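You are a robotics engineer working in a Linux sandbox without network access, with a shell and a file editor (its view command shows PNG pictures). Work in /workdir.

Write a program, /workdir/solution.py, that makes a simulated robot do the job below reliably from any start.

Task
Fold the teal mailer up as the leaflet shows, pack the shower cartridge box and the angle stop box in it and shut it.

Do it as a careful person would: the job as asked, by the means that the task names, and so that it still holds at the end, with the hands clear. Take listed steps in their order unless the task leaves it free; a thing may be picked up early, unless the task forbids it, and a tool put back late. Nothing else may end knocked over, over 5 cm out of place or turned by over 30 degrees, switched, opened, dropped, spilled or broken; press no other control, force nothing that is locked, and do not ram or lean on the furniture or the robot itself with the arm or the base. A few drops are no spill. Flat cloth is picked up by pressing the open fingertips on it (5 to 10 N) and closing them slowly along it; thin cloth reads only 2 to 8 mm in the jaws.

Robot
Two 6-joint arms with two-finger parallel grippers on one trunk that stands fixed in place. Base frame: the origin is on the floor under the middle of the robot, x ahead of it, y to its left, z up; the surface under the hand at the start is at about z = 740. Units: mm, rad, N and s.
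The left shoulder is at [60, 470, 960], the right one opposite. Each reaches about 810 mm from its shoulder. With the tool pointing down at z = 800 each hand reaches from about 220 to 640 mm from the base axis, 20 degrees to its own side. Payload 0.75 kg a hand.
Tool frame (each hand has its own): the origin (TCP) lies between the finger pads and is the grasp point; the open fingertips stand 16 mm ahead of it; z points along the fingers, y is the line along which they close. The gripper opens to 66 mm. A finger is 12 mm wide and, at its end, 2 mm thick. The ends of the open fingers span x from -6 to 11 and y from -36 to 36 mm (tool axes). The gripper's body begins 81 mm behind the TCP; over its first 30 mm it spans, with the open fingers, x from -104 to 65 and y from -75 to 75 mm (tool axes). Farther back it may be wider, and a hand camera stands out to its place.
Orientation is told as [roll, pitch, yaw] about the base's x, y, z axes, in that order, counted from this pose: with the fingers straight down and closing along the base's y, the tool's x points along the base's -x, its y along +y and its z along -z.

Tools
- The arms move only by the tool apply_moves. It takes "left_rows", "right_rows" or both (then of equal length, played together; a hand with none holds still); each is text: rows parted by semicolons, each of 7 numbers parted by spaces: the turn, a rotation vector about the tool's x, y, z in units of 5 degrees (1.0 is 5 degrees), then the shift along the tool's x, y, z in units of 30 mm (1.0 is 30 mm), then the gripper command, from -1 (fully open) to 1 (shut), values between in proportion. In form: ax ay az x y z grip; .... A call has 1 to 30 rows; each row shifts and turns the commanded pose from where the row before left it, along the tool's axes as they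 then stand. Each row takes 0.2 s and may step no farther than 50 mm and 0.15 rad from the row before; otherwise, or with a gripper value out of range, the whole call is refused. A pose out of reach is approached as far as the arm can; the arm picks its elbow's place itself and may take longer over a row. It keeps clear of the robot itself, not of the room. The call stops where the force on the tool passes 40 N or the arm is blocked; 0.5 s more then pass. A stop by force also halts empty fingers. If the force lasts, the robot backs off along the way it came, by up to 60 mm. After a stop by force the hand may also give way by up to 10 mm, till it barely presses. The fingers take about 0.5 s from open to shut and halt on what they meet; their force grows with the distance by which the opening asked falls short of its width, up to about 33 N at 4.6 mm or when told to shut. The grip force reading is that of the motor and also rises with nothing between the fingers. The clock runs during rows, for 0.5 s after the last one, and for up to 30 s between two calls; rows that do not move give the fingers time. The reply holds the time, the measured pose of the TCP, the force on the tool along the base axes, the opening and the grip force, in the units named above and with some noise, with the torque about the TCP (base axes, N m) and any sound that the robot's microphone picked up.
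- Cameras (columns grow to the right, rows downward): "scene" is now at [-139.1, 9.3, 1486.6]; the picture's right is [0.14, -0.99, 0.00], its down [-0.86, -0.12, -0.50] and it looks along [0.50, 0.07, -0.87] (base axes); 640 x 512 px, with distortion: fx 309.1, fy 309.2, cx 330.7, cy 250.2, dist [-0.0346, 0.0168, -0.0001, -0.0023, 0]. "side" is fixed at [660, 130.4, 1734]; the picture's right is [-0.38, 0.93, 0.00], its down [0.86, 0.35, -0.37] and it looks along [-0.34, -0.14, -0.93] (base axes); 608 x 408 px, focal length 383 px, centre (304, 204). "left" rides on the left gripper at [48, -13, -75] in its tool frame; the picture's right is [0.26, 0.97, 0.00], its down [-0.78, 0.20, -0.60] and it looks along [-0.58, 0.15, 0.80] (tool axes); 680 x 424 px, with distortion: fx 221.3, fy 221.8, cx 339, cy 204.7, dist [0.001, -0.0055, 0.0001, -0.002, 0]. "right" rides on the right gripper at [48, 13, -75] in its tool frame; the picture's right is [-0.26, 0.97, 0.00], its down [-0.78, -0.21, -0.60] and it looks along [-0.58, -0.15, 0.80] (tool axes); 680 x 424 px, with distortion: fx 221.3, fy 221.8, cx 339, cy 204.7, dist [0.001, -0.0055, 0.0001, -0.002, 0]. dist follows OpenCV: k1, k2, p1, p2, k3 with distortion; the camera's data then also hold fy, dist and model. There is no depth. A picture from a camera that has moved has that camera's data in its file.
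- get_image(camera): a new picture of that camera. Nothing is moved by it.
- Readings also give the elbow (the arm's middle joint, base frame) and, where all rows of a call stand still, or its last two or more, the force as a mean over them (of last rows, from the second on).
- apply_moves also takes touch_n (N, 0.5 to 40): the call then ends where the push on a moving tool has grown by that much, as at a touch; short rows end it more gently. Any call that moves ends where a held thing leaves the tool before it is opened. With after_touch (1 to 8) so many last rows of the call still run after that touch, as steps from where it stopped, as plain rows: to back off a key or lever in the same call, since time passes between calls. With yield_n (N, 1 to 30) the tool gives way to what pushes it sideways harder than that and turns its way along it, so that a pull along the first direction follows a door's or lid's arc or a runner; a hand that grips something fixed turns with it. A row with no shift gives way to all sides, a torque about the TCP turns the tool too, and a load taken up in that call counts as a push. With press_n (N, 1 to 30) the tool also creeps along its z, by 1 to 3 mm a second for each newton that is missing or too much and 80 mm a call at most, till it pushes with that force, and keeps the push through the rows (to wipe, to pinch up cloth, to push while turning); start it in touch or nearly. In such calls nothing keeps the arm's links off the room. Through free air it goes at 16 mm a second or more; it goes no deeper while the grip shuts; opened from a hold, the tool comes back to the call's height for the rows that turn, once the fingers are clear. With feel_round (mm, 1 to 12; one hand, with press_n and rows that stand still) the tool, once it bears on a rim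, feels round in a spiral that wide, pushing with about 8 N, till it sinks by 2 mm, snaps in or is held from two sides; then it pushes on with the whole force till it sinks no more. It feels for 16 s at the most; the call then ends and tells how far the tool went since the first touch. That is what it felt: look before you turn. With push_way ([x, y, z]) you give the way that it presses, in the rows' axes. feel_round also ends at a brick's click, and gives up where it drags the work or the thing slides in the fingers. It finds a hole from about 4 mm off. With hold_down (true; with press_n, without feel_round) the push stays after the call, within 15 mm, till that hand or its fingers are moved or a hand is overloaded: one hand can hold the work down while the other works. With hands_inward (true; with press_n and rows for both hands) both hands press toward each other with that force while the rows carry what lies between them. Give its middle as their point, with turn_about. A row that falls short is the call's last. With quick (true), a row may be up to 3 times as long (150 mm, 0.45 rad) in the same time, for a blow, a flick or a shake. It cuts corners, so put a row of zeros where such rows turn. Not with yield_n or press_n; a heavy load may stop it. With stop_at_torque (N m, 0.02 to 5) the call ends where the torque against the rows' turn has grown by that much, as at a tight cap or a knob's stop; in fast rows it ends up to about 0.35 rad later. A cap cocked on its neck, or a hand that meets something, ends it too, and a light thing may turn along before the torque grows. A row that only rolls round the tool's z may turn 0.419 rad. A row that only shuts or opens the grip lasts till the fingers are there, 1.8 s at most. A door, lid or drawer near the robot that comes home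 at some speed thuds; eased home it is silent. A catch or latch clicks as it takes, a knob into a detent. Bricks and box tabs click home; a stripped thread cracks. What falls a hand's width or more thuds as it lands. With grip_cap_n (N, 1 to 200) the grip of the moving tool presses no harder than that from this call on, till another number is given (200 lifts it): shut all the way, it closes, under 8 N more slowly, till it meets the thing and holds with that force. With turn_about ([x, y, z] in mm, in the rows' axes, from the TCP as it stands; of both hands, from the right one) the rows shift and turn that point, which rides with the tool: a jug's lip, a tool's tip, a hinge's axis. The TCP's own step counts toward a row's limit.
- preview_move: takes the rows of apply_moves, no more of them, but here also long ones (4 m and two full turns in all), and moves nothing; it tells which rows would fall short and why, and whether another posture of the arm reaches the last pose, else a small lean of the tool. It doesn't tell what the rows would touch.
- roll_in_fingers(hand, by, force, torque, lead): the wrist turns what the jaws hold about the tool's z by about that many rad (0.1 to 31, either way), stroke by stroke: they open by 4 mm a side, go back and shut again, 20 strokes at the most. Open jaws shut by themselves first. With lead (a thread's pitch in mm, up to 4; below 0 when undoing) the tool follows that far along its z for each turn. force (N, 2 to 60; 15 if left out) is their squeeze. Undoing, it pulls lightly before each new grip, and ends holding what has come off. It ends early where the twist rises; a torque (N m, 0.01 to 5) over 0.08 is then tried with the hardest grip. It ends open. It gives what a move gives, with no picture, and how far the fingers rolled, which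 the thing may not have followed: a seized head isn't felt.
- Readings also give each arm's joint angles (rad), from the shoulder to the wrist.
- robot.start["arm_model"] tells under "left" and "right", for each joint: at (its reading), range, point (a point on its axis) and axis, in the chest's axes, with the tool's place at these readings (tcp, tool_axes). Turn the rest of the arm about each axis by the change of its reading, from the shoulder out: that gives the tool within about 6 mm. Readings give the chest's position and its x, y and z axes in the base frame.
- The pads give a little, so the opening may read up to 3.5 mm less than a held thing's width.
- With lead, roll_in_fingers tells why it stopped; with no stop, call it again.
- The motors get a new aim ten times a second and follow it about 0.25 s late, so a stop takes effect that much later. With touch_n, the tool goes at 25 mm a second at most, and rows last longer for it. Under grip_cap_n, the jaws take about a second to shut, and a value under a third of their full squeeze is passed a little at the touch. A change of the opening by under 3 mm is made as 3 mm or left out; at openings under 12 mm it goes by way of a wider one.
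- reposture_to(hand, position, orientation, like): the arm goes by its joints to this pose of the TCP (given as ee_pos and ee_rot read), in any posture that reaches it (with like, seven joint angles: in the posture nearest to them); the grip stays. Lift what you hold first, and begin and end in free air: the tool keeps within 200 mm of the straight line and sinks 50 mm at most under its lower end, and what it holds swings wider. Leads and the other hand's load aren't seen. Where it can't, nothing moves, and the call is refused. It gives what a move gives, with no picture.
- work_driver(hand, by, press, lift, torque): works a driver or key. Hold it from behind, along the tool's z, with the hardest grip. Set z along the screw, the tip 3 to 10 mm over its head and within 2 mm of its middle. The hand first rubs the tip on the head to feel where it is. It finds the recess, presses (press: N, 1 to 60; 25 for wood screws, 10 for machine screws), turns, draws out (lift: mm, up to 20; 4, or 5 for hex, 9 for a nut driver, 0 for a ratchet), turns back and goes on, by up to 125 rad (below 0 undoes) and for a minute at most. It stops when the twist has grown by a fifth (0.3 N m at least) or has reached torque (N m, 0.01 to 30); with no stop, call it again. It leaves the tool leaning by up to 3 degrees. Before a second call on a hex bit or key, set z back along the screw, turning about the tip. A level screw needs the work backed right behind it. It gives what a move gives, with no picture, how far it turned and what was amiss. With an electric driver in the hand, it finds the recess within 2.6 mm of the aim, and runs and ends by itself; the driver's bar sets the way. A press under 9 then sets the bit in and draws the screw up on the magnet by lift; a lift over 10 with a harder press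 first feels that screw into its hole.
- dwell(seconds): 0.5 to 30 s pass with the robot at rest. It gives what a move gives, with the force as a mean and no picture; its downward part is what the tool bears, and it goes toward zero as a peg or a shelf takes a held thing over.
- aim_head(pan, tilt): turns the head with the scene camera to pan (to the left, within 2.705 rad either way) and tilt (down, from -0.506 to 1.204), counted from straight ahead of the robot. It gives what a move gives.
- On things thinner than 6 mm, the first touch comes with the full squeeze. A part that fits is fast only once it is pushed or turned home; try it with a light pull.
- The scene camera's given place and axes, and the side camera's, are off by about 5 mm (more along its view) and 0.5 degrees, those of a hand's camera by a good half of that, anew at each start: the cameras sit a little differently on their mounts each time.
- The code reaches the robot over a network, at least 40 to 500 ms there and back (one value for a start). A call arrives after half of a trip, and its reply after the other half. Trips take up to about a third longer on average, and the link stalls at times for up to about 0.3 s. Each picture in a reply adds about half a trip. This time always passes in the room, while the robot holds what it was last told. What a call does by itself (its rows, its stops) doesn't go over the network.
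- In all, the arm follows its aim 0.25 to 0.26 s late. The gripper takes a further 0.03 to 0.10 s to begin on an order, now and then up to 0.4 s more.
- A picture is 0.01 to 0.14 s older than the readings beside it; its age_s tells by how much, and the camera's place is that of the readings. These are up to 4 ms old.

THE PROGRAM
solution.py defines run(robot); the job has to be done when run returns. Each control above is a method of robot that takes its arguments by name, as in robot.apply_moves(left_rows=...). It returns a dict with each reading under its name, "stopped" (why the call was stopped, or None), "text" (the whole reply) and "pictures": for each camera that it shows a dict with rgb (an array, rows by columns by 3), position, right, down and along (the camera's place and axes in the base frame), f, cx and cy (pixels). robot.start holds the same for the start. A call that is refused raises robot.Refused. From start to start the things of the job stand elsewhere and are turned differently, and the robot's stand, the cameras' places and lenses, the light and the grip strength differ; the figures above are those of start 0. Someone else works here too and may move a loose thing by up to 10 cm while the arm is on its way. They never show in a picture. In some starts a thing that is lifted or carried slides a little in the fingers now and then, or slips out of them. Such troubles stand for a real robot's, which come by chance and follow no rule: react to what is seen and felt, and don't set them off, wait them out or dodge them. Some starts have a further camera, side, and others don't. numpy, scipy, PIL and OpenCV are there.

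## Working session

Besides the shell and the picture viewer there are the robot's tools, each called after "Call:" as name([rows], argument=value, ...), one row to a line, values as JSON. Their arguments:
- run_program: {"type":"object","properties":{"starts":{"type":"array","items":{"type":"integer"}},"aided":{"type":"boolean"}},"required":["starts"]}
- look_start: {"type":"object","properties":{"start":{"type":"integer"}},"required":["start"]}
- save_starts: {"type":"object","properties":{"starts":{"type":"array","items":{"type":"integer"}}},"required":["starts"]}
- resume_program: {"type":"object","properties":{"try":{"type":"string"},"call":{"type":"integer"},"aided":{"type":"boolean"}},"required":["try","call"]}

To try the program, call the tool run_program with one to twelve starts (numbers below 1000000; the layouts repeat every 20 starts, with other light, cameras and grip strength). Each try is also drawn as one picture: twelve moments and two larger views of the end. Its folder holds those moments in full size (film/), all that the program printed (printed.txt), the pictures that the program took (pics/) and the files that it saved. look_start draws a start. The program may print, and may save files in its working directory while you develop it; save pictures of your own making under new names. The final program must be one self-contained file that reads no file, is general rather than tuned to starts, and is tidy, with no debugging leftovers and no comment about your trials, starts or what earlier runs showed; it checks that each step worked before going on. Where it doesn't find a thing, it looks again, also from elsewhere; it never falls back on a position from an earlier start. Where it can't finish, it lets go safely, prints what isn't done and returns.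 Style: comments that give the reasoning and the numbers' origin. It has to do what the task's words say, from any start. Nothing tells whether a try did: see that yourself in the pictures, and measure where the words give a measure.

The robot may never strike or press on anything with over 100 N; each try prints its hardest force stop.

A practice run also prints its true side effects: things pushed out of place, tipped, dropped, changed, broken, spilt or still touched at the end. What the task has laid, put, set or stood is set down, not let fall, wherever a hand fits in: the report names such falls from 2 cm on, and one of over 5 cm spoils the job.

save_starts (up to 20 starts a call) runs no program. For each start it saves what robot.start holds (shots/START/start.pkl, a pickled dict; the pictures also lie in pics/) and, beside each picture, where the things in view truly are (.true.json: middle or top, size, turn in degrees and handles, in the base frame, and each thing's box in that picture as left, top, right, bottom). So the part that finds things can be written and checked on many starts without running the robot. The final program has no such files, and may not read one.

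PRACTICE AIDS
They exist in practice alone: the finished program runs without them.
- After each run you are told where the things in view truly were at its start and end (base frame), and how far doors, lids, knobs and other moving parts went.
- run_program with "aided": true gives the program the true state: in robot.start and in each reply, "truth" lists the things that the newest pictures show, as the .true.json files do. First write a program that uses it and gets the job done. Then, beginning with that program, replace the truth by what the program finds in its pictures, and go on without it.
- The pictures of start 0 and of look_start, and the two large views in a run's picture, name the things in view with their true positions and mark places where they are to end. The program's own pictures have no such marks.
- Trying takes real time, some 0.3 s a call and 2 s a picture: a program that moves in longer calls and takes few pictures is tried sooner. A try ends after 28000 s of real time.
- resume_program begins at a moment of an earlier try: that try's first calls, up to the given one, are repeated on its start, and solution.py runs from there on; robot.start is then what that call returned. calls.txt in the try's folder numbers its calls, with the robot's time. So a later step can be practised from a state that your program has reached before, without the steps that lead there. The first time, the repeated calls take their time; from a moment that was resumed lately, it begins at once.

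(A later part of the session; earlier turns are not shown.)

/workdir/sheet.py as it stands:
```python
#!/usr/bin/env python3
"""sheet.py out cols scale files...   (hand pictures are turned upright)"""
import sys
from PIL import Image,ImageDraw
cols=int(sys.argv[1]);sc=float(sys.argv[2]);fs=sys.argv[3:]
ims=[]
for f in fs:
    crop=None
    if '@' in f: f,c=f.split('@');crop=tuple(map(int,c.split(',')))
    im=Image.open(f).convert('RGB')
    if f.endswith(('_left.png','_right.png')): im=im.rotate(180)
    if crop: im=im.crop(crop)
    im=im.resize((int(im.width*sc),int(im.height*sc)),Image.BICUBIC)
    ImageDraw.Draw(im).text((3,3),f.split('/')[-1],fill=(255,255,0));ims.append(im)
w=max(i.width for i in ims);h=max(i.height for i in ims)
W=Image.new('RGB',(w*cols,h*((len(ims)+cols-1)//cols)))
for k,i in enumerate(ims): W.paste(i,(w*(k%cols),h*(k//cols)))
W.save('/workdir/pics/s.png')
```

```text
truly, at the end (base frame, mm): teal mailer middle [353.0, -2.0, 742.0], turned -89.0 degrees; shower cartridge box middle [361.0, 32.0, 760.0], turned 90.0 degrees; teal mailer inside top [357.0, -2.0, 743.0], turned -89.0 degrees; angle stop box middle [356.0, -48.0, 759.0], turned -179.0 degrees; turned post middle [330.0, -635.0, 805.0], turned -90.0 degrees; ball finial middle [210.0, -640.0, 762.0], turned -90.0 degrees; turned post middle [290.0, -705.0, 805.0], turned -90.0 degrees; teal mailer right wall top middle [354.0, -92.0, 792.0], turned to 95.0 degrees (shut 90.0, open 0.0); teal mailer left wall top middle [352.0, 88.0, 792.0], turned to 94.8 degrees (shut 90.0, open 0.0); teal mailer right outer wall middle [354.0, -95.0, 767.0], turned to 89.5 degrees (shut 90.0, open 0.0); teal mailer left outer wall middle [352.0, 92.0, 767.0], turned to 89.5 degrees (shut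 90.0, open 0.0); teal mailer right front ear middle [324.0, -92.0, 766.0], turned to 89.4 degrees (shut 90.0, open 0.0); teal mailer left front ear middle [322.0, 88.0, 766.0], turned to 89.4 degrees (shut 90.0, open 0.0); teal mailer right inner wall middle [354.0, -88.0, 767.0], turned to 84.2 degrees (shut 90.0, open 0.0); teal mailer left inner wall middle [352.0, 84.0, 767.0], turned to 84.4 degrees (shut 90.0, open 0.0); teal mailer left back ear middle [381.0, 88.0, 765.0], turned to 89.4 degrees (shut 90.0, open 0.0)
truly, parts that move: teal mailer lid turns from 90 (shut) to 0 (open) degrees: -0 at the start, -6 to 91.3 on the way, 91.3 at the end; teal mailer right lid wing turns from 90 (shut) to 0 (open) degrees: 0 at the start, 0 to 152.3 on the way, 91.1 at the end; teal mailer tuck flap turns from 90 (shut) to 0 (open) degrees: -0 at the start, -16.7 to 117.6 on the way, 88.2 at the end; teal mailer back wall turns from 90 (shut) to 0 (open) degrees: -0 at the start, -0 to 91.5 on the way, 91.4 at the end; teal mailer right back ear turns from 90 (shut) to 0 (open) degrees: 0 at the start, -1.5 to 149.4 on the way, 89.4 at the end; teal mailer left front ear turns from 90 (shut) to 0 (open) degrees: -0 at the start, -2.7 to 149 on the way, 89.4 at the end; teal mailer front wall turns from 90 (shut) to 0 (open) degrees: 0 at the start, 0 to 135.8 on the way, 89.1 at the end; teal mailer left outer wall turns from 90 (shut) to 0 (open) degrees: -0 at the start, -0.1 to 90.5 on the way, 89.5 at the end
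putting the shower cartridge box aside
putting the angle stop box aside
placing the blank
placing the blank
placing the blank
lifting the front wall
lifting the front wall
raising the front wall
lifting the back wall
raising the back wall
folding the right ears in
folding the left ears in
lifting the edge of the right side
raising the right outer wall
rolling the right inner wall in
lifting the edge of the left side
raising the left outer wall
rolling the left inner wall in
packing the shower cartridge box
packing the angle stop box
folding the right wing
folding the left wing
tucking the lid in
tucking the lid in
tucking the lid in
pressing the lid home
Done: the mailer is folded, packed and shut.

start 2005: the program ran to its end; ended at 1785 s after 678 calls; force stops 0; side effects: none; picture: runs/065_start2005/film.png
truly, at the start (base frame, mm): teal mailer middle [402.0, -22.0, 741.0], turned -88.0 degrees; shower cartridge box middle [488.0, 238.0, 757.0], turned -36.0 degrees; teal mailer inside top [406.0, -22.0, 743.0], turned -88.0 degrees; angle stop box middle [405.0, -358.0, 756.0], turned 173.0 degrees; teal mailer right inner wall middle [407.0, -198.0, 741.0], turned to 0.0 degrees (shut 90.0, open 0.0); teal mailer right wall top middle [406.0, -170.0, 741.0], turned to -0.0 degrees (shut 90.0, open 0.0); teal mailer right outer wall middle [405.0, -141.0, 741.0], turned to -0.0 degrees (shut 90.0, open 0.0); teal mailer right back ear middle [481.0, -132.0, 741.0], turned to 0.0 degrees (shut 90.0, open 0.0); teal mailer right front ear middle [330.0, -137.0, 741.0], turned to -0.0 degrees (shut 90.0, open 0.0); teal mailer right lid wing middle [558.0, -118.0, 741.0], turned to 0.0 degrees (shut 90.0, open 0.0); teal mailer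 back wall middle [479.0, -20.0, 741.0], turned to -0.0 degrees (shut 90.0, open 0.0); teal mailer lid middle [554.0, -18.0, 741.0], turned to -0.0 degrees (shut 90.0, open 0.0); teal mailer front wall middle [325.0, -24.0, 741.0], turned to 0.0 degrees (shut 90.0, open 0.0); turned post middle [430.0, -635.0, 805.0], turned -90.0 degrees; teal mailer tuck flap middle [626.0, -16.0, 741.0], turned to -0.0 degrees (shut 90.0, open 0.0); leaflet middle [801.0, -52.0, 873.0], turned -91.0 degrees
truly, at the end (base frame, mm): teal mailer middle [353.0, 0.0, 741.0], turned -91.0 degrees; shower cartridge box middle [352.0, 28.0, 760.0], turned -92.0 degrees; teal mailer inside top [357.0, 0.0, 743.0], turned -91.0 degrees; angle stop box middle [341.0, -46.0, 759.0], turned 1.0 degrees; turned post middle [430.0, -635.0, 805.0], turned -90.0 degrees; ball finial middle [310.0, -640.0, 762.0], turned -90.0 degrees; turned post middle [390.0, -705.0, 805.0], turned -90.0 degrees; teal mailer right wall top middle [351.0, -91.0, 792.0], turned to 93.8 degrees (shut 90.0, open 0.0); teal mailer left wall top middle [354.0, 90.0, 792.0], turned to 94.0 degrees (shut 90.0, open 0.0); teal mailer right outer wall middle [351.0, -94.0, 767.0], turned to 89.5 degrees (shut 90.0, open 0.0); teal mailer left outer wall middle [354.0, 93.0, 767.0], turned to 89.5 degrees (shut 90.0, open 0.0); teal mailer left front ear middle [324.0, 90.0, 766.0], turned to 89.4 degrees (shut 90.0, open 0.0); teal mailer right front ear middle [322.0, -90.0, 766.0], turned to 89.4 degrees (shut 90.0, open 0.0); teal mailer right back ear middle [380.0, -91.0, 765.0], turned to 89.4 degrees (shut 90.0, open 0.0); teal mailer right inner wall middle [351.0, -87.0, 767.0], turned to 85.4 degrees (shut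 90.0, open 0.0); teal mailer left inner wall middle [354.0, 86.0, 767.0], turned to 85.2 degrees (shut 90.0, open 0.0)
truly, parts that move: teal mailer right inner wall turns from 90 (shut) to 0 (open) degrees: 0 at the start, 0 to 109.8 on the way, 85.4 at the end; teal mailer right wall top turns from 90 (shut) to 0 (open) degrees: -0 at the start, -0 to 98.1 on the way, 93.8 at the end; teal mailer right outer wall turns from 90 (shut) to 0 (open) degrees: -0 at the start, -0.1 to 94.3 on the way, 89.5 at the end; teal mailer right back ear turns from 90 (shut) to 0 (open) degrees: 0 at the start, -2.6 to 144.3 on the way, 89.4 at the end; teal mailer right front ear turns from 90 (shut) to 0 (open) degrees: -0 at the start, -1 to 147.8 on the way, 89.4 at the end; teal mailer right lid wing turns from 90 (shut) to 0 (open) degrees: 0 at the start, 0 to 152.8 on the way, 90.2 at the end; teal mailer back wall turns from 90 (shut) to 0 (open) degrees: -0 at the start, -0 to 91.5 on the way, 91.2 at the end; teal mailer lid turns from 90 (shut) to 0 (open) degrees: -0 at the start, -5.6 to 91.5 on the way, 91.5 at the end
putting the shower cartridge box aside
putting the angle stop box aside
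placing the blank
lifting the front wall
lifting the front wall
raising the front wall
lifting the back wall
raising the back wall
folding the right ears in
putting the mailer back
folding the left ears in
lifting the edge of the right side
raising the right outer wall
rolling the right inner wall in
lifting the edge of the left side
raising the left outer wall
rolling the left inner wall in
packing the shower cartridge box
packing the angle stop box
folding the right wing
folding the left wing
tucking the lid in
tucking the lid in
tucking the lid in
tucking the lid in
putting the mailer back
pressing the lid home
Done: the mailer is folded, packed and shut.

start 2006: the program ran to its end; ended at 1776 s after 632 calls; force stops 0; side effects: none; picture: runs/065_start2006/film.png
truly, at the start (base frame, mm): teal mailer middle [391.0, -81.0, 741.0], turned -11.0 degrees; shower cartridge box middle [489.0, 262.0, 757.0], turned -20.0 degrees; teal mailer inside top [392.0, -77.0, 743.0], turned -11.0 degrees; angle stop box middle [365.0, -397.0, 756.0], turned -121.0 degrees; teal mailer front wall middle [377.0, -156.0, 741.0], turned to 0.0 degrees (shut 90.0, open 0.0); teal mailer left front ear middle [267.0, -134.0, 741.0], turned to -0.0 degrees (shut 90.0, open 0.0); teal mailer right front ear middle [487.0, -176.0, 741.0], turned to -0.0 degrees (shut 90.0, open 0.0); teal mailer left back ear middle [295.0, 15.0, 741.0], turned to 0.0 degrees (shut 90.0, open 0.0); teal mailer left lid wing middle [322.0, 89.0, 741.0], turned to 0.0 degrees (shut 90.0, open 0.0); teal mailer left outer wall middle [274.0, -58.0, 741.0], turned to -0.0 degrees (shut 90.0, open 0.0); teal mailer left wall top middle [246.0, -53.0, 741.0], turned to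 -0.0 degrees (shut 90.0, open 0.0); teal mailer left inner wall middle [219.0, -48.0, 741.0], turned to -0.0 degrees (shut 90.0, open 0.0); teal mailer right outer wall middle [508.0, -103.0, 741.0], turned to -0.0 degrees (shut 90.0, open 0.0); teal mailer back wall middle [406.0, -5.0, 741.0], turned to -0.0 degrees (shut 90.0, open 0.0); teal mailer lid middle [420.0, 69.0, 741.0], turned to -0.0 degrees (shut 90.0, open 0.0); teal mailer right wall top middle [536.0, -108.0, 741.0], turned to -0.0 degrees (shut 90.0, open 0.0)
truly, at the end (base frame, mm): teal mailer middle [357.0, 4.0, 742.0], turned -91.0 degrees; shower cartridge box middle [362.0, 36.0, 760.0], turned -93.0 degrees; teal mailer inside top [361.0, 4.0, 743.0], turned -91.0 degrees; angle stop box middle [359.0, -42.0, 759.0], turned 1.0 degrees; turned post middle [430.0, -685.0, 805.0], turned -90.0 degrees; ball finial middle [310.0, -690.0, 762.0], turned -90.0 degrees; teal mailer left wall top middle [358.0, 95.0, 792.0], turned to 94.8 degrees (shut 90.0, open 0.0); teal mailer right wall top middle [356.0, -86.0, 792.0], turned to 94.9 degrees (shut 90.0, open 0.0); teal mailer left outer wall middle [358.0, 98.0, 767.0], turned to 89.5 degrees (shut 90.0, open 0.0); teal mailer left front ear middle [328.0, 95.0, 766.0], turned to 89.4 degrees (shut 90.0, open 0.0); teal mailer right outer wall middle [356.0, -89.0, 767.0], turned to 89.5 degrees (shut 90.0, open 0.0); teal mailer left inner wall middle [358.0, 91.0, 767.0], turned to 84.4 degrees (shut 90.0, open 0.0); teal mailer right front ear middle [326.0, -85.0, 766.0], turned to 89.4 degrees (shut 90.0, open 0.0); teal mailer left lid wing middle [358.0, 86.0, 772.0], turned to 90.1 degrees (shut 90.0, open 0.0); teal mailer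 left back ear middle [386.0, 94.0, 765.0], turned to 89.4 degrees (shut 90.0, open 0.0); teal mailer right inner wall middle [356.0, -82.0, 767.0], turned to 84.2 degrees (shut 90.0, open 0.0)
truly, parts that move: teal mailer front wall turns from 90 (shut) to 0 (open) degrees: 0 at the start, 0 to 135 on the way, 89.1 at the end; teal mailer left front ear turns from 90 (shut) to 0 (open) degrees: -0 at the start, -2.2 to 145.5 on the way, 89.4 at the end; teal mailer right front ear turns from 90 (shut) to 0 (open) degrees: -0 at the start, -1.4 to 143.4 on the way, 89.4 at the end; teal mailer left back ear turns from 90 (shut) to 0 (open) degrees: 0 at the start, -1.6 to 140.9 on the way, 89.4 at the end; teal mailer left lid wing turns from 90 (shut) to 0 (open) degrees: 0 at the start, 0 to 152.4 on the way, 90.1 at the end; teal mailer left outer wall turns from 90 (shut) to 0 (open) degrees: -0 at the start, -0.1 to 90.5 on the way, 89.5 at the end; teal mailer left wall top turns from 90 (shut) to 0 (open) degrees: -0 at the start, -0 to 98.5 on the way, 94.8 at the end; teal mailer left inner wall turns from 90 (shut) to 0 (open) degrees: -0 at the start, -0 to 110.1 on the way, 84.4 at the end
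putting the shower cartridge box aside
putting the angle stop box aside
placing the blank
placing the blank
lifting the front wall
lifting the front wall
raising the front wall
lifting the back wall
raising the back wall
folding the right ears in
folding the left ears in
lifting the edge of the right side
raising the right outer wall
rolling the right inner wall in
lifting the edge of the left side
raising the left outer wall
rolling the left inner wall in
packing the shower cartridge box
packing the angle stop box
folding the right wing
putting the mailer back
folding the left wing
tucking the lid in
tucking the lid in
tucking the lid in
pressing the lid home
Done: the mailer is folded, packed and shut.

start 2007: the program ran to its end; ended at 1683 s after 651 calls; force stops 0; side effects: none; picture: runs/065_start2007/film.png
truly, at the start (base frame, mm): teal mailer middle [490.0, 40.0, 741.0], turned 88.0 degrees; shower cartridge box middle [314.0, 315.0, 757.0], turned -68.0 degrees; teal mailer inside top [486.0, 40.0, 743.0], turned 88.0 degrees; angle stop box middle [548.0, -311.0, 756.0], turned -163.0 degrees; turned post middle [380.0, -685.0, 805.0], turned -90.0 degrees; turned post middle [340.0, -755.0, 805.0], turned -90.0 degrees; ball finial middle [260.0, -690.0, 762.0], turned -90.0 degrees; teal mailer right back ear middle [418.0, 154.0, 741.0], turned to 0.0 degrees (shut 90.0, open 0.0); teal mailer right lid wing middle [340.0, 144.0, 741.0], turned to 0.0 degrees (shut 90.0, open 0.0); teal mailer right inner wall middle [495.0, 216.0, 741.0], turned to 0.0 degrees (shut 90.0, open 0.0); teal mailer right wall top middle [494.0, 188.0, 741.0], turned to -0.0 degrees (shut 90.0, open 0.0); teal mailer right outer wall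 middle [494.0, 159.0, 741.0], turned to -0.0 degrees (shut 90.0, open 0.0); teal mailer back wall middle [413.0, 42.0, 741.0], turned to -0.0 degrees (shut 90.0, open 0.0); teal mailer right front ear middle [569.0, 150.0, 741.0], turned to -0.0 degrees (shut 90.0, open 0.0); teal mailer lid middle [338.0, 44.0, 741.0], turned to -0.0 degrees (shut 90.0, open 0.0); teal mailer tuck flap middle [266.0, 46.0, 741.0], turned to -0.0 degrees (shut 90.0, open 0.0)
truly, at the end (base frame, mm): teal mailer middle [356.0, -15.0, 741.0], turned -94.0 degrees; shower cartridge box middle [361.0, 16.0, 760.0], turned -93.0 degrees; teal mailer inside top [360.0, -15.0, 743.0], turned -94.0 degrees; angle stop box middle [351.0, -61.0, 759.0], turned -3.0 degrees; turned post middle [380.0, -685.0, 805.0], turned -90.0 degrees; teal mailer right wall top middle [350.0, -105.0, 792.0], turned to 94.9 degrees (shut 90.0, open 0.0); ball finial middle [260.0, -690.0, 762.0], turned -90.0 degrees; teal mailer right outer wall middle [350.0, -108.0, 767.0], turned to 89.5 degrees (shut 90.0, open 0.0); teal mailer right back ear middle [379.0, -107.0, 765.0], turned to 89.4 degrees (shut 90.0, open 0.0); teal mailer right front ear middle [320.0, -103.0, 766.0], turned to 89.4 degrees (shut 90.0, open 0.0); teal mailer right inner wall middle [350.0, -101.0, 767.0], turned to 84.3 degrees (shut 90.0, open 0.0); teal mailer right lid wing middle [351.0, -97.0, 772.0], turned to 90.1 degrees (shut 90.0, open 0.0); teal mailer left wall top middle [362.0, 75.0, 792.0], turned to 94.8 degrees (shut 90.0, open 0.0); turned post middle [340.0, -755.0, 805.0], turned -90.0 degrees; teal mailer left outer wall middle [362.0, 78.0, 767.0], turned to 89.5 degrees (shut 90.0, open 0.0); teal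 mailer left front ear middle [332.0, 77.0, 766.0], turned to 89.4 degrees (shut 90.0, open 0.0)
truly, parts that move: teal mailer right back ear turns from 90 (shut) to 0 (open) degrees: 0 at the start, -5.2 to 145.5 on the way, 89.4 at the end; teal mailer right lid wing turns from 90 (shut) to 0 (open) degrees: 0 at the start, 0 to 150.6 on the way, 90.1 at the end; teal mailer right inner wall turns from 90 (shut) to 0 (open) degrees: 0 at the start, 0 to 110.8 on the way, 84.3 at the end; teal mailer right wall top turns from 90 (shut) to 0 (open) degrees: -0 at the start, -0 to 95.2 on the way, 94.9 at the end; teal mailer right outer wall turns from 90 (shut) to 0 (open) degrees: -0 at the start, -0.1 to 96.4 on the way, 89.5 at the end; teal mailer back wall turns from 90 (shut) to 0 (open) degrees: -0 at the start, -0 to 91.5 on the way, 91.2 at the end; teal mailer right front ear turns from 90 (shut) to 0 (open) degrees: -0 at the start, -0.1 to 149.9 on the way, 89.4 at the end; teal mailer lid turns from 90 (shut) to 0 (open) degrees: -0 at the start, -5.5 to 91.5 on the way, 91.5 at the end
putting the shower cartridge box aside
putting the angle stop box aside
placing the blank
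placing the blank
placing the blank
placing the blank
placing the blank
placing the blank
lifting the front wall
lifting the front wall
raising the front wall
lifting the back wall
raising the back wall
folding the right ears in
folding the left ears in
lifting the edge of the right side
raising the right outer wall
rolling the right inner wall in
lifting the edge of the left side
raising the left outer wall
rolling the left inner wall in
packing the shower cartridge box
packing the angle stop box
folding the right wing
folding the left wing
tucking the lid in
tucking the lid in
tucking the lid in
pressing the lid home
Done: the mailer is folded, packed and shut.

start 2008: the program ran to its end; ended at 1539 s after 574 calls; force stops 0; side effects: none; picture: runs/065_start2008/film.png
truly, at the start (base frame, mm): teal mailer middle [367.0, -35.0, 741.0], turned -109.0 degrees; shower cartridge box middle [486.0, 309.0, 757.0], turned -95.0 degrees; teal mailer inside top [370.0, -36.0, 743.0], turned -109.0 degrees; angle stop box middle [446.0, -330.0, 756.0], turned -8.0 degrees; teal mailer left front ear middle [332.0, 96.0, 741.0], turned to -0.0 degrees (shut 90.0, open 0.0); teal mailer left outer wall middle [406.0, 78.0, 741.0], turned to -0.0 degrees (shut 90.0, open 0.0); teal mailer left wall top middle [415.0, 105.0, 741.0], turned to -0.0 degrees (shut 90.0, open 0.0); teal mailer left inner wall middle [424.0, 132.0, 741.0], turned to 0.0 degrees (shut 90.0, open 0.0); teal mailer front wall middle [294.0, -9.0, 741.0], turned to 0.0 degrees (shut 90.0, open 0.0); teal mailer right front ear middle [258.0, -116.0, 741.0], turned to -0.0 degrees (shut 90.0, open 0.0); teal mailer left back ear middle [475.0, 47.0, 741.0], turned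 to 0.0 degrees (shut 90.0, open 0.0); teal mailer right outer wall middle [328.0, -147.0, 741.0], turned to -0.0 degrees (shut 90.0, open 0.0); teal mailer right wall top middle [318.0, -174.0, 741.0], turned to -0.0 degrees (shut 90.0, open 0.0); teal mailer right inner wall middle [309.0, -201.0, 741.0], turned to 0.0 degrees (shut 90.0, open 0.0); teal mailer back wall middle [439.0, -60.0, 741.0], turned to -0.0 degrees (shut 90.0, open 0.0); teal mailer right back ear middle [401.0, -165.0, 741.0], turned to 0.0 degrees (shut 90.0, open 0.0)
truly, at the end (base frame, mm): teal mailer middle [359.0, -1.0, 742.0], turned -94.0 degrees; shower cartridge box middle [363.0, 33.0, 760.0], turned -96.0 degrees; teal mailer inside top [363.0, -1.0, 743.0], turned -94.0 degrees; angle stop box middle [354.0, -45.0, 759.0], turned 177.0 degrees; turned post middle [430.0, -635.0, 805.0], turned -90.0 degrees; ball finial middle [310.0, -640.0, 762.0], turned -90.0 degrees; turned post middle [390.0, -705.0, 805.0], turned -90.0 degrees; teal mailer left wall top middle [365.0, 89.0, 792.0], turned to 94.8 degrees (shut 90.0, open 0.0); teal mailer right wall top middle [353.0, -91.0, 792.0], turned to 94.9 degrees (shut 90.0, open 0.0); teal mailer left outer wall middle [366.0, 93.0, 767.0], turned to 89.5 degrees (shut 90.0, open 0.0); teal mailer left front ear middle [336.0, 91.0, 766.0], turned to 89.4 degrees (shut 90.0, open 0.0); teal mailer left inner wall middle [365.0, 85.0, 767.0], turned to 84.4 degrees (shut 90.0, open 0.0); teal mailer left lid wing middle [365.0, 81.0, 772.0], turned to 90.1 degrees (shut 90.0, open 0.0); teal mailer right outer wall middle [352.0, -94.0, 767.0], turned to 89.5 degrees (shut 90.0, open 0.0); teal mailer left back ear middle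 [394.0, 87.0, 765.0], turned to 89.4 degrees (shut 90.0, open 0.0); teal mailer right back ear middle [381.0, -93.0, 765.0], turned to 89.4 degrees (shut 90.0, open 0.0)
truly, parts that move: teal mailer left front ear turns from 90 (shut) to 0 (open) degrees: -0 at the start, -1.8 to 150.5 on the way, 89.4 at the end; teal mailer left outer wall turns from 90 (shut) to 0 (open) degrees: -0 at the start, -0.1 to 90.5 on the way, 89.5 at the end; teal mailer left wall top turns from 90 (shut) to 0 (open) degrees: -0 at the start, -0.1 to 98.3 on the way, 94.8 at the end; teal mailer left inner wall turns from 90 (shut) to 0 (open) degrees: 0 at the start, 0 to 110.3 on the way, 84.4 at the end; teal mailer front wall turns from 90 (shut) to 0 (open) degrees: 0 at the start, 0 to 134.4 on the way, 89.2 at the end; teal mailer right front ear turns from 90 (shut) to 0 (open) degrees: -0 at the start, -0.5 to 147.1 on the way, 89.4 at the end; teal mailer left back ear turns from 90 (shut) to 0 (open) degrees: 0 at the start, -3.1 to 143.7 on the way, 89.4 at the end; teal mailer right outer wall turns from 90 (shut) to 0 (open) degrees: -0 at the start, -0.1 to 95.9 on the way, 89.5 at the end
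putting the angle stop box aside
placing the blank
lifting the front wall
lifting the front wall
raising the front wall
lifting the back wall
raising the back wall
folding the right ears in
folding the left ears in
lifting the edge of the right side
raising the right outer wall
rolling the right inner wall in
lifting the edge of the left side
raising the left outer wall
rolling the left inner wall in
packing the shower cartridge box
packing the angle stop box
folding the right wing
folding the left wing
tucking the lid in
tucking the lid in
tucking the lid in
pressing the lid home
Done: the mailer is folded, packed and shut.

start 2011: the program ran to its end; ended at 1682 s after 594 calls; force stops 0; side effects: none; picture: runs/065_start2011/film.png
truly, at the start (base frame, mm): teal mailer middle [326.0, -75.0, 741.0], turned -74.0 degrees; shower cartridge box middle [273.0, 240.0, 757.0], turned -54.0 degrees; teal mailer inside top [329.0, -73.0, 743.0], turned -74.0 degrees; angle stop box middle [273.0, -314.0, 756.0], turned -64.0 degrees; teal mailer right inner wall middle [375.0, -243.0, 741.0], turned to 0.0 degrees (shut 90.0, open 0.0); teal mailer right wall top middle [367.0, -217.0, 741.0], turned to -0.0 degrees (shut 90.0, open 0.0); teal mailer left back ear middle [367.0, 54.0, 741.0], turned to 0.0 degrees (shut 90.0, open 0.0); teal mailer right outer wall middle [359.0, -189.0, 741.0], turned to -0.0 degrees (shut 90.0, open 0.0); teal mailer right back ear middle [429.0, -161.0, 741.0], turned to 0.0 degrees (shut 90.0, open 0.0); teal mailer left wall top middle [284.0, 67.0, 741.0], turned to -0.0 degrees (shut 90.0, open 0.0); teal mailer left outer wall middle [292.0, 40.0, 741.0], turned to -0.0 degrees (shut 90.0,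 open 0.0); teal mailer left inner wall middle [277.0, 94.0, 741.0], turned to 0.0 degrees (shut 90.0, open 0.0); teal mailer left lid wing middle [445.0, 64.0, 741.0], turned to 0.0 degrees (shut 90.0, open 0.0); teal mailer right front ear middle [284.0, -203.0, 741.0], turned to -0.0 degrees (shut 90.0, open 0.0); teal mailer right lid wing middle [501.0, -128.0, 741.0], turned to 0.0 degrees (shut 90.0, open 0.0); teal mailer left front ear middle [222.0, 12.0, 741.0], turned to -0.0 degrees (shut 90.0, open 0.0)
truly, at the end (base frame, mm): teal mailer middle [354.0, -5.0, 741.0], turned -91.0 degrees; shower cartridge box middle [357.0, 27.0, 760.0], turned -92.0 degrees; teal mailer inside top [358.0, -5.0, 743.0], turned -91.0 degrees; angle stop box middle [356.0, -52.0, 759.0], turned -179.0 degrees; turned post middle [380.0, -685.0, 805.0], turned -90.0 degrees; teal mailer right wall top middle [352.0, -95.0, 792.0], turned to 94.9 degrees (shut 90.0, open 0.0); ball finial middle [260.0, -690.0, 762.0], turned -90.0 degrees; teal mailer left wall top middle [356.0, 85.0, 792.0], turned to 94.8 degrees (shut 90.0, open 0.0); teal mailer right outer wall middle [352.0, -99.0, 767.0], turned to 89.5 degrees (shut 90.0, open 0.0); teal mailer right front ear middle [322.0, -95.0, 766.0], turned to 89.4 degrees (shut 90.0, open 0.0); teal mailer left outer wall middle [356.0, 88.0, 767.0], turned to 89.5 degrees (shut 90.0, open 0.0); teal mailer right back ear middle [380.0, -96.0, 765.0], turned to 89.4 degrees (shut 90.0, open 0.0); teal mailer right inner wall middle [352.0, -92.0, 767.0], turned to 84.2 degrees (shut 90.0, open 0.0); teal mailer right lid wing middle [352.0, -87.0, 772.0], turned to 90.8 degrees (shut 90.0, open 0.0); teal mailer left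 front ear middle [326.0, 86.0, 766.0], turned to 89.4 degrees (shut 90.0, open 0.0); teal mailer left inner wall middle [356.0, 81.0, 767.0], turned to 84.4 degrees (shut 90.0, open 0.0)
truly, parts that move: teal mailer right inner wall turns from 90 (shut) to 0 (open) degrees: 0 at the start, 0 to 109.7 on the way, 84.2 at the end; teal mailer right wall top turns from 90 (shut) to 0 (open) degrees: -0 at the start, -0 to 98.3 on the way, 94.9 at the end; teal mailer left back ear turns from 90 (shut) to 0 (open) degrees: 0 at the start, -6.7 to 144.5 on the way, 89.4 at the end; teal mailer right outer wall turns from 90 (shut) to 0 (open) degrees: -0 at the start, -0.1 to 96.2 on the way, 89.5 at the end; teal mailer right back ear turns from 90 (shut) to 0 (open) degrees: 0 at the start, -1.4 to 150.7 on the way, 89.4 at the end; teal mailer left wall top turns from 90 (shut) to 0 (open) degrees: -0 at the start, -0 to 96.1 on the way, 94.8 at the end; teal mailer left outer wall turns from 90 (shut) to 0 (open) degrees: -0 at the start, -0.1 to 90.5 on the way, 89.5 at the end; teal mailer left inner wall turns from 90 (shut) to 0 (open) degrees: 0 at the start, 0 to 108.4 on the way, 84.4 at the end
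putting the shower cartridge box aside
putting the angle stop box aside
placing the blank
placing the blank
lifting the front wall
lifting the front wall
raising the front wall
lifting the back wall
raising the back wall
folding the right ears in
folding the left ears in
lifting the edge of the right side
raising the right outer wall
rolling the right inner wall in
lifting the edge of the left side
raising the left outer wall
rolling the left inner wall in
packing the shower cartridge box
putting the mailer back
packing the angle stop box
folding the right wing
folding the left wing
tucking the lid in
tucking the lid in
tucking the lid in
pressing the lid home
Done: the mailer is folded, packed and shut.

start 2013: the program ran to its end; ended at 1772 s after 746 calls; force stops 0; side effects: none; picture: runs/065_start2013/film.png
truly, at the start (base frame, mm): teal mailer middle [390.0, 57.0, 741.0], turned 153.0 degrees; shower cartridge box middle [488.0, 237.0, 757.0], turned 171.0 degrees; teal mailer inside top [388.0, 53.0, 743.0], turned 153.0 degrees; angle stop box middle [576.0, -293.0, 756.0], turned 42.0 degrees; turned post middle [340.0, -705.0, 805.0], turned -90.0 degrees; turned post middle [380.0, -635.0, 805.0], turned -90.0 degrees; teal mailer right front ear middle [325.0, 176.0, 741.0], turned to -0.0 degrees (shut 90.0, open 0.0); teal mailer front wall middle [425.0, 125.0, 741.0], turned to 0.0 degrees (shut 90.0, open 0.0); teal mailer right outer wall middle [285.0, 112.0, 741.0], turned to -0.0 degrees (shut 90.0, open 0.0); teal mailer right wall top middle [259.0, 125.0, 741.0], turned to -0.0 degrees (shut 90.0, open 0.0); teal mailer right inner wall middle [234.0, 138.0, 741.0], turned to 0.0 degrees (shut 90.0,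 open 0.0); ball finial middle [260.0, -640.0, 762.0], turned -90.0 degrees; teal mailer right back ear middle [256.0, 42.0, 741.0], turned to 0.0 degrees (shut 90.0, open 0.0); teal mailer left front ear middle [524.0, 72.0, 741.0], turned to -0.0 degrees (shut 90.0, open 0.0); teal mailer back wall middle [355.0, -12.0, 741.0], turned to -0.0 degrees (shut 90.0, open 0.0); teal mailer left outer wall middle [496.0, 2.0, 741.0], turned to -0.0 degrees (shut 90.0, open 0.0)
truly, at the end (base frame, mm): teal mailer middle [262.0, 4.0, 741.0], turned -88.0 degrees; shower cartridge box middle [273.0, 34.0, 760.0], turned 89.0 degrees; teal mailer inside top [266.0, 4.0, 743.0], turned -88.0 degrees; angle stop box middle [267.0, -44.0, 759.0], turned 1.0 degrees; turned post middle [380.0, -635.0, 805.0], turned -90.0 degrees; ball finial middle [260.0, -640.0, 762.0], turned -90.0 degrees; turned post middle [340.0, -705.0, 805.0], turned -90.0 degrees; teal mailer left lid wing middle [285.0, 87.0, 841.0], turned to 88.4 degrees (shut 90.0, open 0.0); teal mailer right lid wing middle [292.0, -77.0, 841.0], turned to 90.7 degrees (shut 90.0, open 0.0); teal mailer left wall top middle [258.0, 94.0, 792.0], turned to 94.8 degrees (shut 90.0, open 0.0); teal mailer right wall top middle [265.0, -86.0, 792.0], turned to 94.6 degrees (shut 90.0, open 0.0); teal mailer left back ear middle [287.0, 95.0, 765.0], turned to 89.4 degrees (shut 90.0, open 0.0); teal mailer left outer wall middle [258.0, 97.0, 767.0], turned to 89.5 degrees (shut 90.0, open 0.0); teal mailer right outer wall middle [266.0, -90.0, 767.0], turned to 89.5 degrees (shut 90.0, open 0.0); teal mailer right back ear middle [294.0, -85.0, 765.0], turned to 89.4 degrees (shut 90.0, open 0.0); teal mailer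 left inner wall middle [259.0, 90.0, 767.0], turned to 84.4 degrees (shut 90.0, open 0.0)
truly, parts that move: teal mailer right front ear turns from 90 (shut) to 0 (open) degrees: -0 at the start, -2.2 to 147.2 on the way, 89.4 at the end; teal mailer front wall turns from 90 (shut) to 0 (open) degrees: 0 at the start, 0 to 135.5 on the way, 89.5 at the end; teal mailer right outer wall turns from 90 (shut) to 0 (open) degrees: -0 at the start, -0.1 to 94 on the way, 89.5 at the end; teal mailer right wall top turns from 90 (shut) to 0 (open) degrees: -0 at the start, -0 to 98.4 on the way, 94.6 at the end; teal mailer right inner wall turns from 90 (shut) to 0 (open) degrees: 0 at the start, 0 to 107.2 on the way, 84.6 at the end; teal mailer right back ear turns from 90 (shut) to 0 (open) degrees: 0 at the start, -1.8 to 144.3 on the way, 89.4 at the end; teal mailer left front ear turns from 90 (shut) to 0 (open) degrees: -0 at the start, -2.2 to 154.5 on the way, 89.4 at the end; teal mailer back wall turns from 90 (shut) to 0 (open) degrees: -0 at the start, -0 to 91.5 on the way, 91 at the end
putting the shower cartridge box aside
putting the angle stop box aside
placing the blank
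placing the blank
placing the blank
placing the blank
placing the blank
placing the blank
lifting the front wall
lifting the front wall
raising the front wall
lifting the back wall
raising the back wall
folding the right ears in
folding the left ears in
lifting the edge of the right side
raising the right outer wall
rolling the right inner wall in
lifting the edge of the left side
raising the left outer wall
rolling the left inner wall in
packing the shower cartridge box
packing the angle stop box
folding the right wing
folding the left wing
tucking the lid in
tucking the lid in
tucking the lid in
putting the mailer back
putting the mailer back
putting the mailer back
putting the mailer back did not work
tucking the lid in: a move fell short
tucking the lid in
putting the mailer back
putting the mailer back
putting the mailer back
putting the mailer back did not work
tucking the lid in: a move fell short
tucking the lid in
putting the mailer back
putting the mailer back
putting the mailer back
putting the mailer back did not work
tucking the lid in: a move fell short
tucking the lid in
putting the mailer back
putting the mailer back
putting the mailer back
putting the mailer back did not work
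tucking the lid in: a move fell short
tucking the lid in
putting the mailer back
putting the mailer back
putting the mailer back
putting the mailer back did not work
tucking the lid in: a move fell short
tucking the lid in
putting the mailer back
putting the mailer back
putting the mailer back
putting the mailer back did not work
tucking the lid in: a move fell short
tucking the lid in
putting the mailer back
putting the mailer back
putting the mailer back
putting the mailer back did not work
tucking the lid in: a move fell short
Stopped: tucking the lid in did not work. Not done: the mailer is not shut.

start 2016: the program ran to its end; ended at 1822 s after 637 calls; force stops 0; side effects: none; picture: runs/065_start2016/film.png
truly, at the start (base frame, mm): teal mailer middle [424.0, -81.0, 741.0], turned 118.0 degrees; shower cartridge box middle [331.0, 225.0, 757.0], turned 151.0 degrees; teal mailer inside top [420.0, -83.0, 743.0], turned 118.0 degrees; angle stop box middle [532.0, -380.0, 756.0], turned 94.0 degrees; teal mailer left lid wing middle [337.0, -242.0, 741.0], turned to 0.0 degrees (shut 90.0, open 0.0); teal mailer left back ear middle [411.0, -215.0, 741.0], turned to 0.0 degrees (shut 90.0, open 0.0); teal mailer back wall middle [356.0, -117.0, 741.0], turned to -0.0 degrees (shut 90.0, open 0.0); teal mailer lid middle [290.0, -153.0, 741.0], turned to -0.0 degrees (shut 90.0, open 0.0); teal mailer left outer wall middle [480.0, -185.0, 741.0], turned to -0.0 degrees (shut 90.0, open 0.0); teal mailer right inner wall middle [340.0, 74.0, 741.0], turned to 0.0 degrees (shut 90.0, open 0.0); teal mailer left wall top middle [494.0, -211.0, 741.0], turned to -0.0 degrees (shut 90.0, open 0.0); teal mailer tuck flap middle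 [226.0, -187.0, 741.0], turned to -0.0 degrees (shut 90.0, open 0.0); teal mailer right wall top middle [353.0, 49.0, 741.0], turned to 0.0 degrees (shut 90.0, open 0.0); teal mailer left inner wall middle [507.0, -235.0, 741.0], turned to -0.0 degrees (shut 90.0, open 0.0); teal mailer right outer wall middle [367.0, 24.0, 741.0], turned to -0.0 degrees (shut 90.0, open 0.0); teal mailer right front ear middle [437.0, 54.0, 741.0], turned to -0.0 degrees (shut 90.0, open 0.0)
truly, at the end (base frame, mm): teal mailer middle [356.0, -7.0, 741.0], turned -93.0 degrees; shower cartridge box middle [362.0, 22.0, 760.0], turned 86.0 degrees; teal mailer inside top [360.0, -7.0, 743.0], turned -93.0 degrees; turned post middle [430.0, -635.0, 805.0], turned -90.0 degrees; ball finial middle [310.0, -640.0, 762.0], turned -90.0 degrees; turned post middle [390.0, -705.0, 805.0], turned -90.0 degrees; teal mailer right wall top middle [352.0, -97.0, 792.0], turned to 94.9 degrees (shut 90.0, open 0.0); teal mailer left wall top middle [361.0, 83.0, 792.0], turned to 94.8 degrees (shut 90.0, open 0.0); teal mailer right outer wall middle [351.0, -100.0, 767.0], turned to 89.5 degrees (shut 90.0, open 0.0); teal mailer left outer wall middle [361.0, 87.0, 767.0], turned to 89.5 degrees (shut 90.0, open 0.0); teal mailer right back ear middle [380.0, -98.0, 765.0], turned to 89.4 degrees (shut 90.0, open 0.0); teal mailer left front ear middle [331.0, 85.0, 766.0], turned to 89.4 degrees (shut 90.0, open 0.0); teal mailer right inner wall middle [352.0, -93.0, 767.0], turned to 84.3 degrees (shut 90.0, open 0.0); teal mailer right lid wing middle [353.0, -89.0, 772.0], turned to 90.2 degrees (shut 90.0, open 0.0); teal mailer left inner wall middle [360.0, 79.0, 767.0], turned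 to 84.4 degrees (shut 90.0, open 0.0); teal mailer left lid wing middle [361.0, 75.0, 772.0], turned to 90.7 degrees (shut 90.0, open 0.0)
truly, parts that move: teal mailer left lid wing turns from 90 (shut) to 0 (open) degrees: 0 at the start, -0.4 to 153.1 on the way, 90.7 at the end; teal mailer left back ear turns from 90 (shut) to 0 (open) degrees: 0 at the start, -0.8 to 140 on the way, 89.4 at the end; teal mailer back wall turns from 90 (shut) to 0 (open) degrees: -0 at the start, -0 to 91.5 on the way, 91.1 at the end; teal mailer lid turns from 90 (shut) to 0 (open) degrees: -0 at the start, -5.6 to 91.5 on the way, 91.5 at the end; teal mailer left outer wall turns from 90 (shut) to 0 (open) degrees: -0 at the start, -0.1 to 90.5 on the way, 89.5 at the end; teal mailer right inner wall turns from 90 (shut) to 0 (open) degrees: 0 at the start, 0 to 110.8 on the way, 84.3 at the end; teal mailer left wall top turns from 90 (shut) to 0 (open) degrees: -0 at the start, -0 to 98.3 on the way, 94.8 at the end; teal mailer tuck flap turns from 90 (shut) to 0 (open) degrees: -0 at the start, -18.5 to 112.5 on the way, 88 at the end
putting the shower cartridge box aside
placing the blank
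placing the blank
placing the blank
placing the blank
placing the blank
placing the blank
lifting the front wall
lifting the front wall
raising the front wall
lifting the back wall
raising the back wall
folding the right ears in
folding the right ears in: the right hand cannot reach [ 303. -170.  759.]
folding the right ears in
putting the mailer back
folding the left ears in
lifting the edge of the right side
raising the right outer wall
rolling the right inner wall in
lifting the edge of the left side
raising the left outer wall
rolling the left inner wall in
packing the shower cartridge box
packing the angle stop box
folding the right wing
folding the left wing
tucking the lid in
tucking the lid in
tucking the lid in
pressing the lid home
Done: the mailer is folded, packed and shut.

start 2017: the program ran to its end; ended at 1869 s after 645 calls; force stops 0; side effects: none; picture: runs/065_start2017/film.png
truly, at the start (base frame, mm): teal mailer middle [425.0, -11.0, 741.0], turned 143.0 degrees; shower cartridge box middle [545.0, 338.0, 757.0], turned 106.0 degrees; teal mailer inside top [423.0, -14.0, 743.0], turned 143.0 degrees; angle stop box middle [374.0, -317.0, 756.0], turned 60.0 degrees; teal mailer left lid wing middle [414.0, -194.0, 741.0], turned to 0.0 degrees (shut 90.0, open 0.0); teal mailer tuck flap middle [292.0, -191.0, 741.0], turned to -0.0 degrees (shut 90.0, open 0.0); teal mailer lid middle [334.0, -133.0, 741.0], turned to -0.0 degrees (shut 90.0, open 0.0); teal mailer left back ear middle [470.0, -139.0, 741.0], turned to 0.0 degrees (shut 90.0, open 0.0); teal mailer back wall middle [379.0, -73.0, 741.0], turned to -0.0 degrees (shut 90.0, open 0.0); teal mailer right inner wall middle [284.0, 94.0, 741.0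], turned to 0.0 degrees (shut 90.0, open 0.0); teal mailer right front ear middle [380.0, 117.0, 741.0], turned to -0.0 degrees (shut 90.0, open 0.0); teal mailer right wall top middle [307.0, 77.0, 741.0], turned to -0.0 degrees (shut 90.0, open 0.0); teal mailer right outer wall middle [330.0, 60.0, 741.0], turned to -0.0 degrees (shut 90.0, open 0.0); teal mailer right lid wing middle [253.0, -74.0, 741.0], turned to 0.0 degrees (shut 90.0, open 0.0); teal mailer left outer wall middle [521.0, -82.0, 741.0], turned to -0.0 degrees (shut 90.0, open 0.0); teal mailer right back ear middle [290.0, -5.0, 741.0], turned to 0.0 degrees (shut 90.0, open 0.0)
truly, at the end (base frame, mm): teal mailer middle [349.0, -10.0, 741.0], turned -91.0 degrees; shower cartridge box middle [354.0, 22.0, 760.0], turned -92.0 degrees; teal mailer inside top [353.0, -10.0, 743.0], turned -91.0 degrees; angle stop box middle [349.0, -54.0, 759.0], turned 0.0 degrees; turned post middle [380.0, -585.0, 805.0], turned -90.0 degrees; ball finial middle [260.0, -590.0, 762.0], turned -90.0 degrees; turned post middle [340.0, -655.0, 805.0], turned -90.0 degrees; teal mailer right wall top middle [348.0, -100.0, 792.0], turned to 94.9 degrees (shut 90.0, open 0.0); teal mailer right outer wall middle [348.0, -103.0, 767.0], turned to 89.5 degrees (shut 90.0, open 0.0); teal mailer left wall top middle [350.0, 81.0, 792.0], turned to 94.8 degrees (shut 90.0, open 0.0); teal mailer right front ear middle [319.0, -99.0, 766.0], turned to 89.4 degrees (shut 90.0, open 0.0); teal mailer right inner wall middle [348.0, -96.0, 767.0], turned to 84.2 degrees (shut 90.0, open 0.0); teal mailer right back ear middle [377.0, -100.0, 765.0], turned to 89.4 degrees (shut 90.0, open 0.0); teal mailer right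 lid wing middle [349.0, -91.0, 772.0], turned to 90.8 degrees (shut 90.0, open 0.0); teal mailer left outer wall middle [351.0, 84.0, 767.0], turned to 89.5 degrees (shut 90.0, open 0.0); teal mailer left front ear middle [321.0, 81.0, 766.0], turned to 89.4 degrees (shut 90.0, open 0.0)
truly, parts that move: teal mailer left lid wing turns from 90 (shut) to 0 (open) degrees: 0 at the start, 0 to 152.6 on the way, 91.3 at the end; teal mailer tuck flap turns from 90 (shut) to 0 (open) degrees: -0 at the start, -17.9 to 116.4 on the way, 88.1 at the end; teal mailer lid turns from 90 (shut) to 0 (open) degrees: -0 at the start, -6.1 to 91.4 on the way, 91.4 at the end; teal mailer left back ear turns from 90 (shut) to 0 (open) degrees: 0 at the start, -3.4 to 141.8 on the way, 89.4 at the end; teal mailer back wall turns from 90 (shut) to 0 (open) degrees: -0 at the start, -0 to 91.5 on the way, 91.3 at the end; teal mailer right inner wall turns from 90 (shut) to 0 (open) degrees: 0 at the start, 0 to 110.2 on the way, 84.2 at the end; teal mailer right front ear turns from 90 (shut) to 0 (open) degrees: -0 at the start, -3.5 to 147.7 on the way, 89.4 at the end; teal mailer right wall top turns from 90 (shut) to 0 (open) degrees: -0 at the start, -0 to 98.3 on the way, 94.9 at the end
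putting the shower cartridge box aside
putting the angle stop box aside
placing the blank
placing the blank
placing the blank
placing the blank
lifting the front wall
lifting the front wall
raising the front wall
lifting the back wall
raising the back wall
folding the right ears in
folding the left ears in
lifting the edge of the right side
raising the right outer wall
rolling the right inner wall in
lifting the edge of the left side
raising the left outer wall
rolling the left inner wall in
packing the shower cartridge box
packing the angle stop box
packing the angle stop box: stopped in row 8 (right hand): the held thing left the tool; the commanded pose is now the measured one
packing the angle stop box
folding the right wing
folding the left wing
tucking the lid in
tucking the lid in
tucking the lid in
pressing the lid home
Done: the mailer is folded, packed and shut.

start 2018: the program ran to its end; ended at 1931 s after 716 calls; force stops 1, the hardest at 40 N; side effects: none; picture: runs/065_start2018/film.png
truly, at the start (base frame, mm): teal mailer middle [443.0, 106.0, 741.0], turned 144.0 degrees; shower cartridge box middle [368.0, 300.0, 757.0], turned -139.0 degrees; teal mailer inside top [440.0, 102.0, 743.0], turned 144.0 degrees; angle stop box middle [496.0, -334.0, 756.0], turned 35.0 degrees; teal mailer right outer wall middle [347.0, 176.0, 741.0], turned to -0.0 degrees (shut 90.0, open 0.0); teal mailer right wall top middle [323.0, 193.0, 741.0], turned to -0.0 degrees (shut 90.0, open 0.0); teal mailer right front ear middle [397.0, 233.0, 741.0], turned to -0.0 degrees (shut 90.0, open 0.0); teal mailer right inner wall middle [301.0, 210.0, 741.0], turned to 0.0 degrees (shut 90.0, open 0.0); teal mailer right back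 ear middle [308.0, 111.0, 741.0], turned to 0.0 degrees (shut 90.0, open 0.0); teal mailer front wall middle [488.0, 168.0, 741.0], turned to 0.0 degrees (shut 90.0, open 0.0); teal mailer tuck flap middle [310.0, -75.0, 741.0], turned to -0.0 degrees (shut 90.0, open 0.0); teal mailer lid middle [353.0, -17.0, 741.0], turned to -0.0 degrees (shut 90.0, open 0.0); teal mailer back wall middle [397.0, 43.0, 741.0], turned to -0.0 degrees (shut 90.0, open 0.0); teal mailer left lid wing middle [433.0, -77.0, 741.0], turned to 0.0 degrees (shut 90.0, open 0.0); teal mailer right lid wing middle [271.0, 41.0, 741.0], turned to 0.0 degrees (shut 90.0, open 0.0); teal mailer left back ear middle [488.0, -22.0, 741.0], turned to 0.0 degrees (shut 90.0, open 0.0)
truly, at the end (base frame, mm): teal mailer middle [349.0, -11.0, 741.0], turned -92.0 degrees; shower cartridge box middle [354.0, 17.0, 760.0], turned 89.0 degrees; teal mailer inside top [353.0, -11.0, 743.0], turned -92.0 degrees; angle stop box middle [349.0, -56.0, 759.0], turned 178.0 degrees; turned post middle [430.0, -635.0, 805.0], turned -90.0 degrees; ball finial middle [310.0, -640.0, 762.0], turned -90.0 degrees; turned post middle [390.0, -705.0, 805.0], turned -90.0 degrees; teal mailer right wall top middle [347.0, -101.0, 792.0], turned to 94.9 degrees (shut 90.0, open 0.0); teal mailer right outer wall middle [347.0, -105.0, 767.0], turned to 89.5 degrees (shut 90.0, open 0.0); teal mailer left wall top middle [352.0, 79.0, 792.0], turned to 94.8 degrees (shut 90.0, open 0.0); teal mailer right front ear middle [317.0, -100.0, 766.0], turned to 89.4 degrees (shut 90.0, open 0.0); teal mailer right inner wall middle [347.0, -97.0, 767.0], turned to 84.3 degrees (shut 90.0, open 0.0); teal mailer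 right back ear middle [375.0, -102.0, 765.0], turned to 89.4 degrees (shut 90.0, open 0.0); teal mailer right lid wing middle [347.0, -93.0, 772.0], turned to 90.8 degrees (shut 90.0, open 0.0); teal mailer left outer wall middle [352.0, 82.0, 767.0], turned to 89.5 degrees (shut 90.0, open 0.0); teal mailer left front ear middle [323.0, 80.0, 766.0], turned to 89.4 degrees (shut 90.0, open 0.0)
truly, parts that move: teal mailer right outer wall turns from 90 (shut) to 0 (open) degrees: -0 at the start, -0.1 to 94 on the way, 89.5 at the end; teal mailer right wall top turns from 90 (shut) to 0 (open) degrees: -0 at the start, -0.1 to 98.3 on the way, 94.9 at the end; teal mailer right front ear turns from 90 (shut) to 0 (open) degrees: -0 at the start, -2.5 to 146.2 on the way, 89.4 at the end; teal mailer right inner wall turns from 90 (shut) to 0 (open) degrees: 0 at the start, 0 to 108.6 on the way, 84.3 at the end; teal mailer right back ear turns from 90 (shut) to 0 (open) degrees: 0 at the start, -2.6 to 146.1 on the way, 89.4 at the end; teal mailer front wall turns from 90 (shut) to 0 (open) degrees: 0 at the start, 0 to 135.7 on the way, 89.2 at the end; teal mailer tuck flap turns from 90 (shut) to 0 (open) degrees: -0 at the start, -17.6 to 116.6 on the way, 88.1 at the end; teal mailer lid turns from 90 (shut) to 0 (open) degrees: -0 at the start, -6.5 to 91.4 on the way, 91.4 at the end
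putting the shower cartridge box aside
putting the angle stop box aside
placing the blank
placing the blank
placing the blank
placing the blank
lifting the front wall
lifting the front wall
raising the front wall
lifting the back wall
raising the back wall
folding the right ears in
folding the left ears in
lifting the edge of the right side
raising the right outer wall
raising the right outer wall: stopped in row 9 (right hand): the force on the tool passed its limit at 40 N (the readings are from after the stop); the commanded pose is now the measured one
raising the right outer wall
putting the mailer back
rolling the right inner wall in
lifting the edge of the left side
lifting the edge of the left side
raising the left outer wall
putting the mailer back
rolling the left inner wall in
packing the shower cartridge box
packing the angle stop box
folding the right wing
folding the left wing
tucking the lid in
tucking the lid in
tucking the lid in
pressing the lid home
Done: the mailer is folded, packed and shut.
```

```bash
cd /workdir; F=""; for s in 2000 2002 2003 2005 2006 2007; do for h in left right; do F="$F $(ls runs/065_start$s/pics/*_$h.png | tail -1)@140,60,540,424"; done; done; python3 sheet.py 4 0.9 $F; cp pics/s.png pics/s1.png; F=""; for s in 2008 2011 2013 2016 2017 2018; do for h in left right; do F="$F $(ls runs/065_start$s/pics/*_$h.png | tail -1)@140,60,540,424"; done; done; python3 sheet.py 4 0.9 $F; cp pics/s.png pics/s2.png; ls runs/065_start2013/pics | tail -75 | tr '\n' ' '
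```

```text
719_left.png 720_right.json 720_right.png 722_scene.json 722_scene.png 723_left.json 723_left.png 724_right.json 724_right.png 726_scene.json 726_scene.png 727_left.json 727_left.png 728_right.json 728_right.png 730_scene.json 730_scene.png 731_left.json 731_left.png 732_right.json 732_right.png 741_scene.json 741_scene.png 742_left.json 742_left.png 743_right.json 743_right.png 745_scene.json 745_scene.png 746_left.json 746_left.png 747_right.json 747_right.png 749_scene.json 749_scene.png 750_left.json 750_left.png 751_right.json 751_right.png 753_scene.json 753_scene.png 754_left.json 754_left.png 755_right.json 755_right.png 764_scene.json 764_scene.png 765_left.json 765_left.png 766_right.json 766_right.png 768_scene.json 768_scene.png 769_left.json 769_left.png 770_right.json 770_right.png 772_scene.json 772_scene.png 773_left.json 773_left.png 774_right.json 774_right.png 776_scene.json 776_scene.png 777_left.json 777_left.png 778_right.json 778_right.png 787_scene.json 787_scene.png 788_left.json 788_left.png 789_right.json 789_right.png 
```

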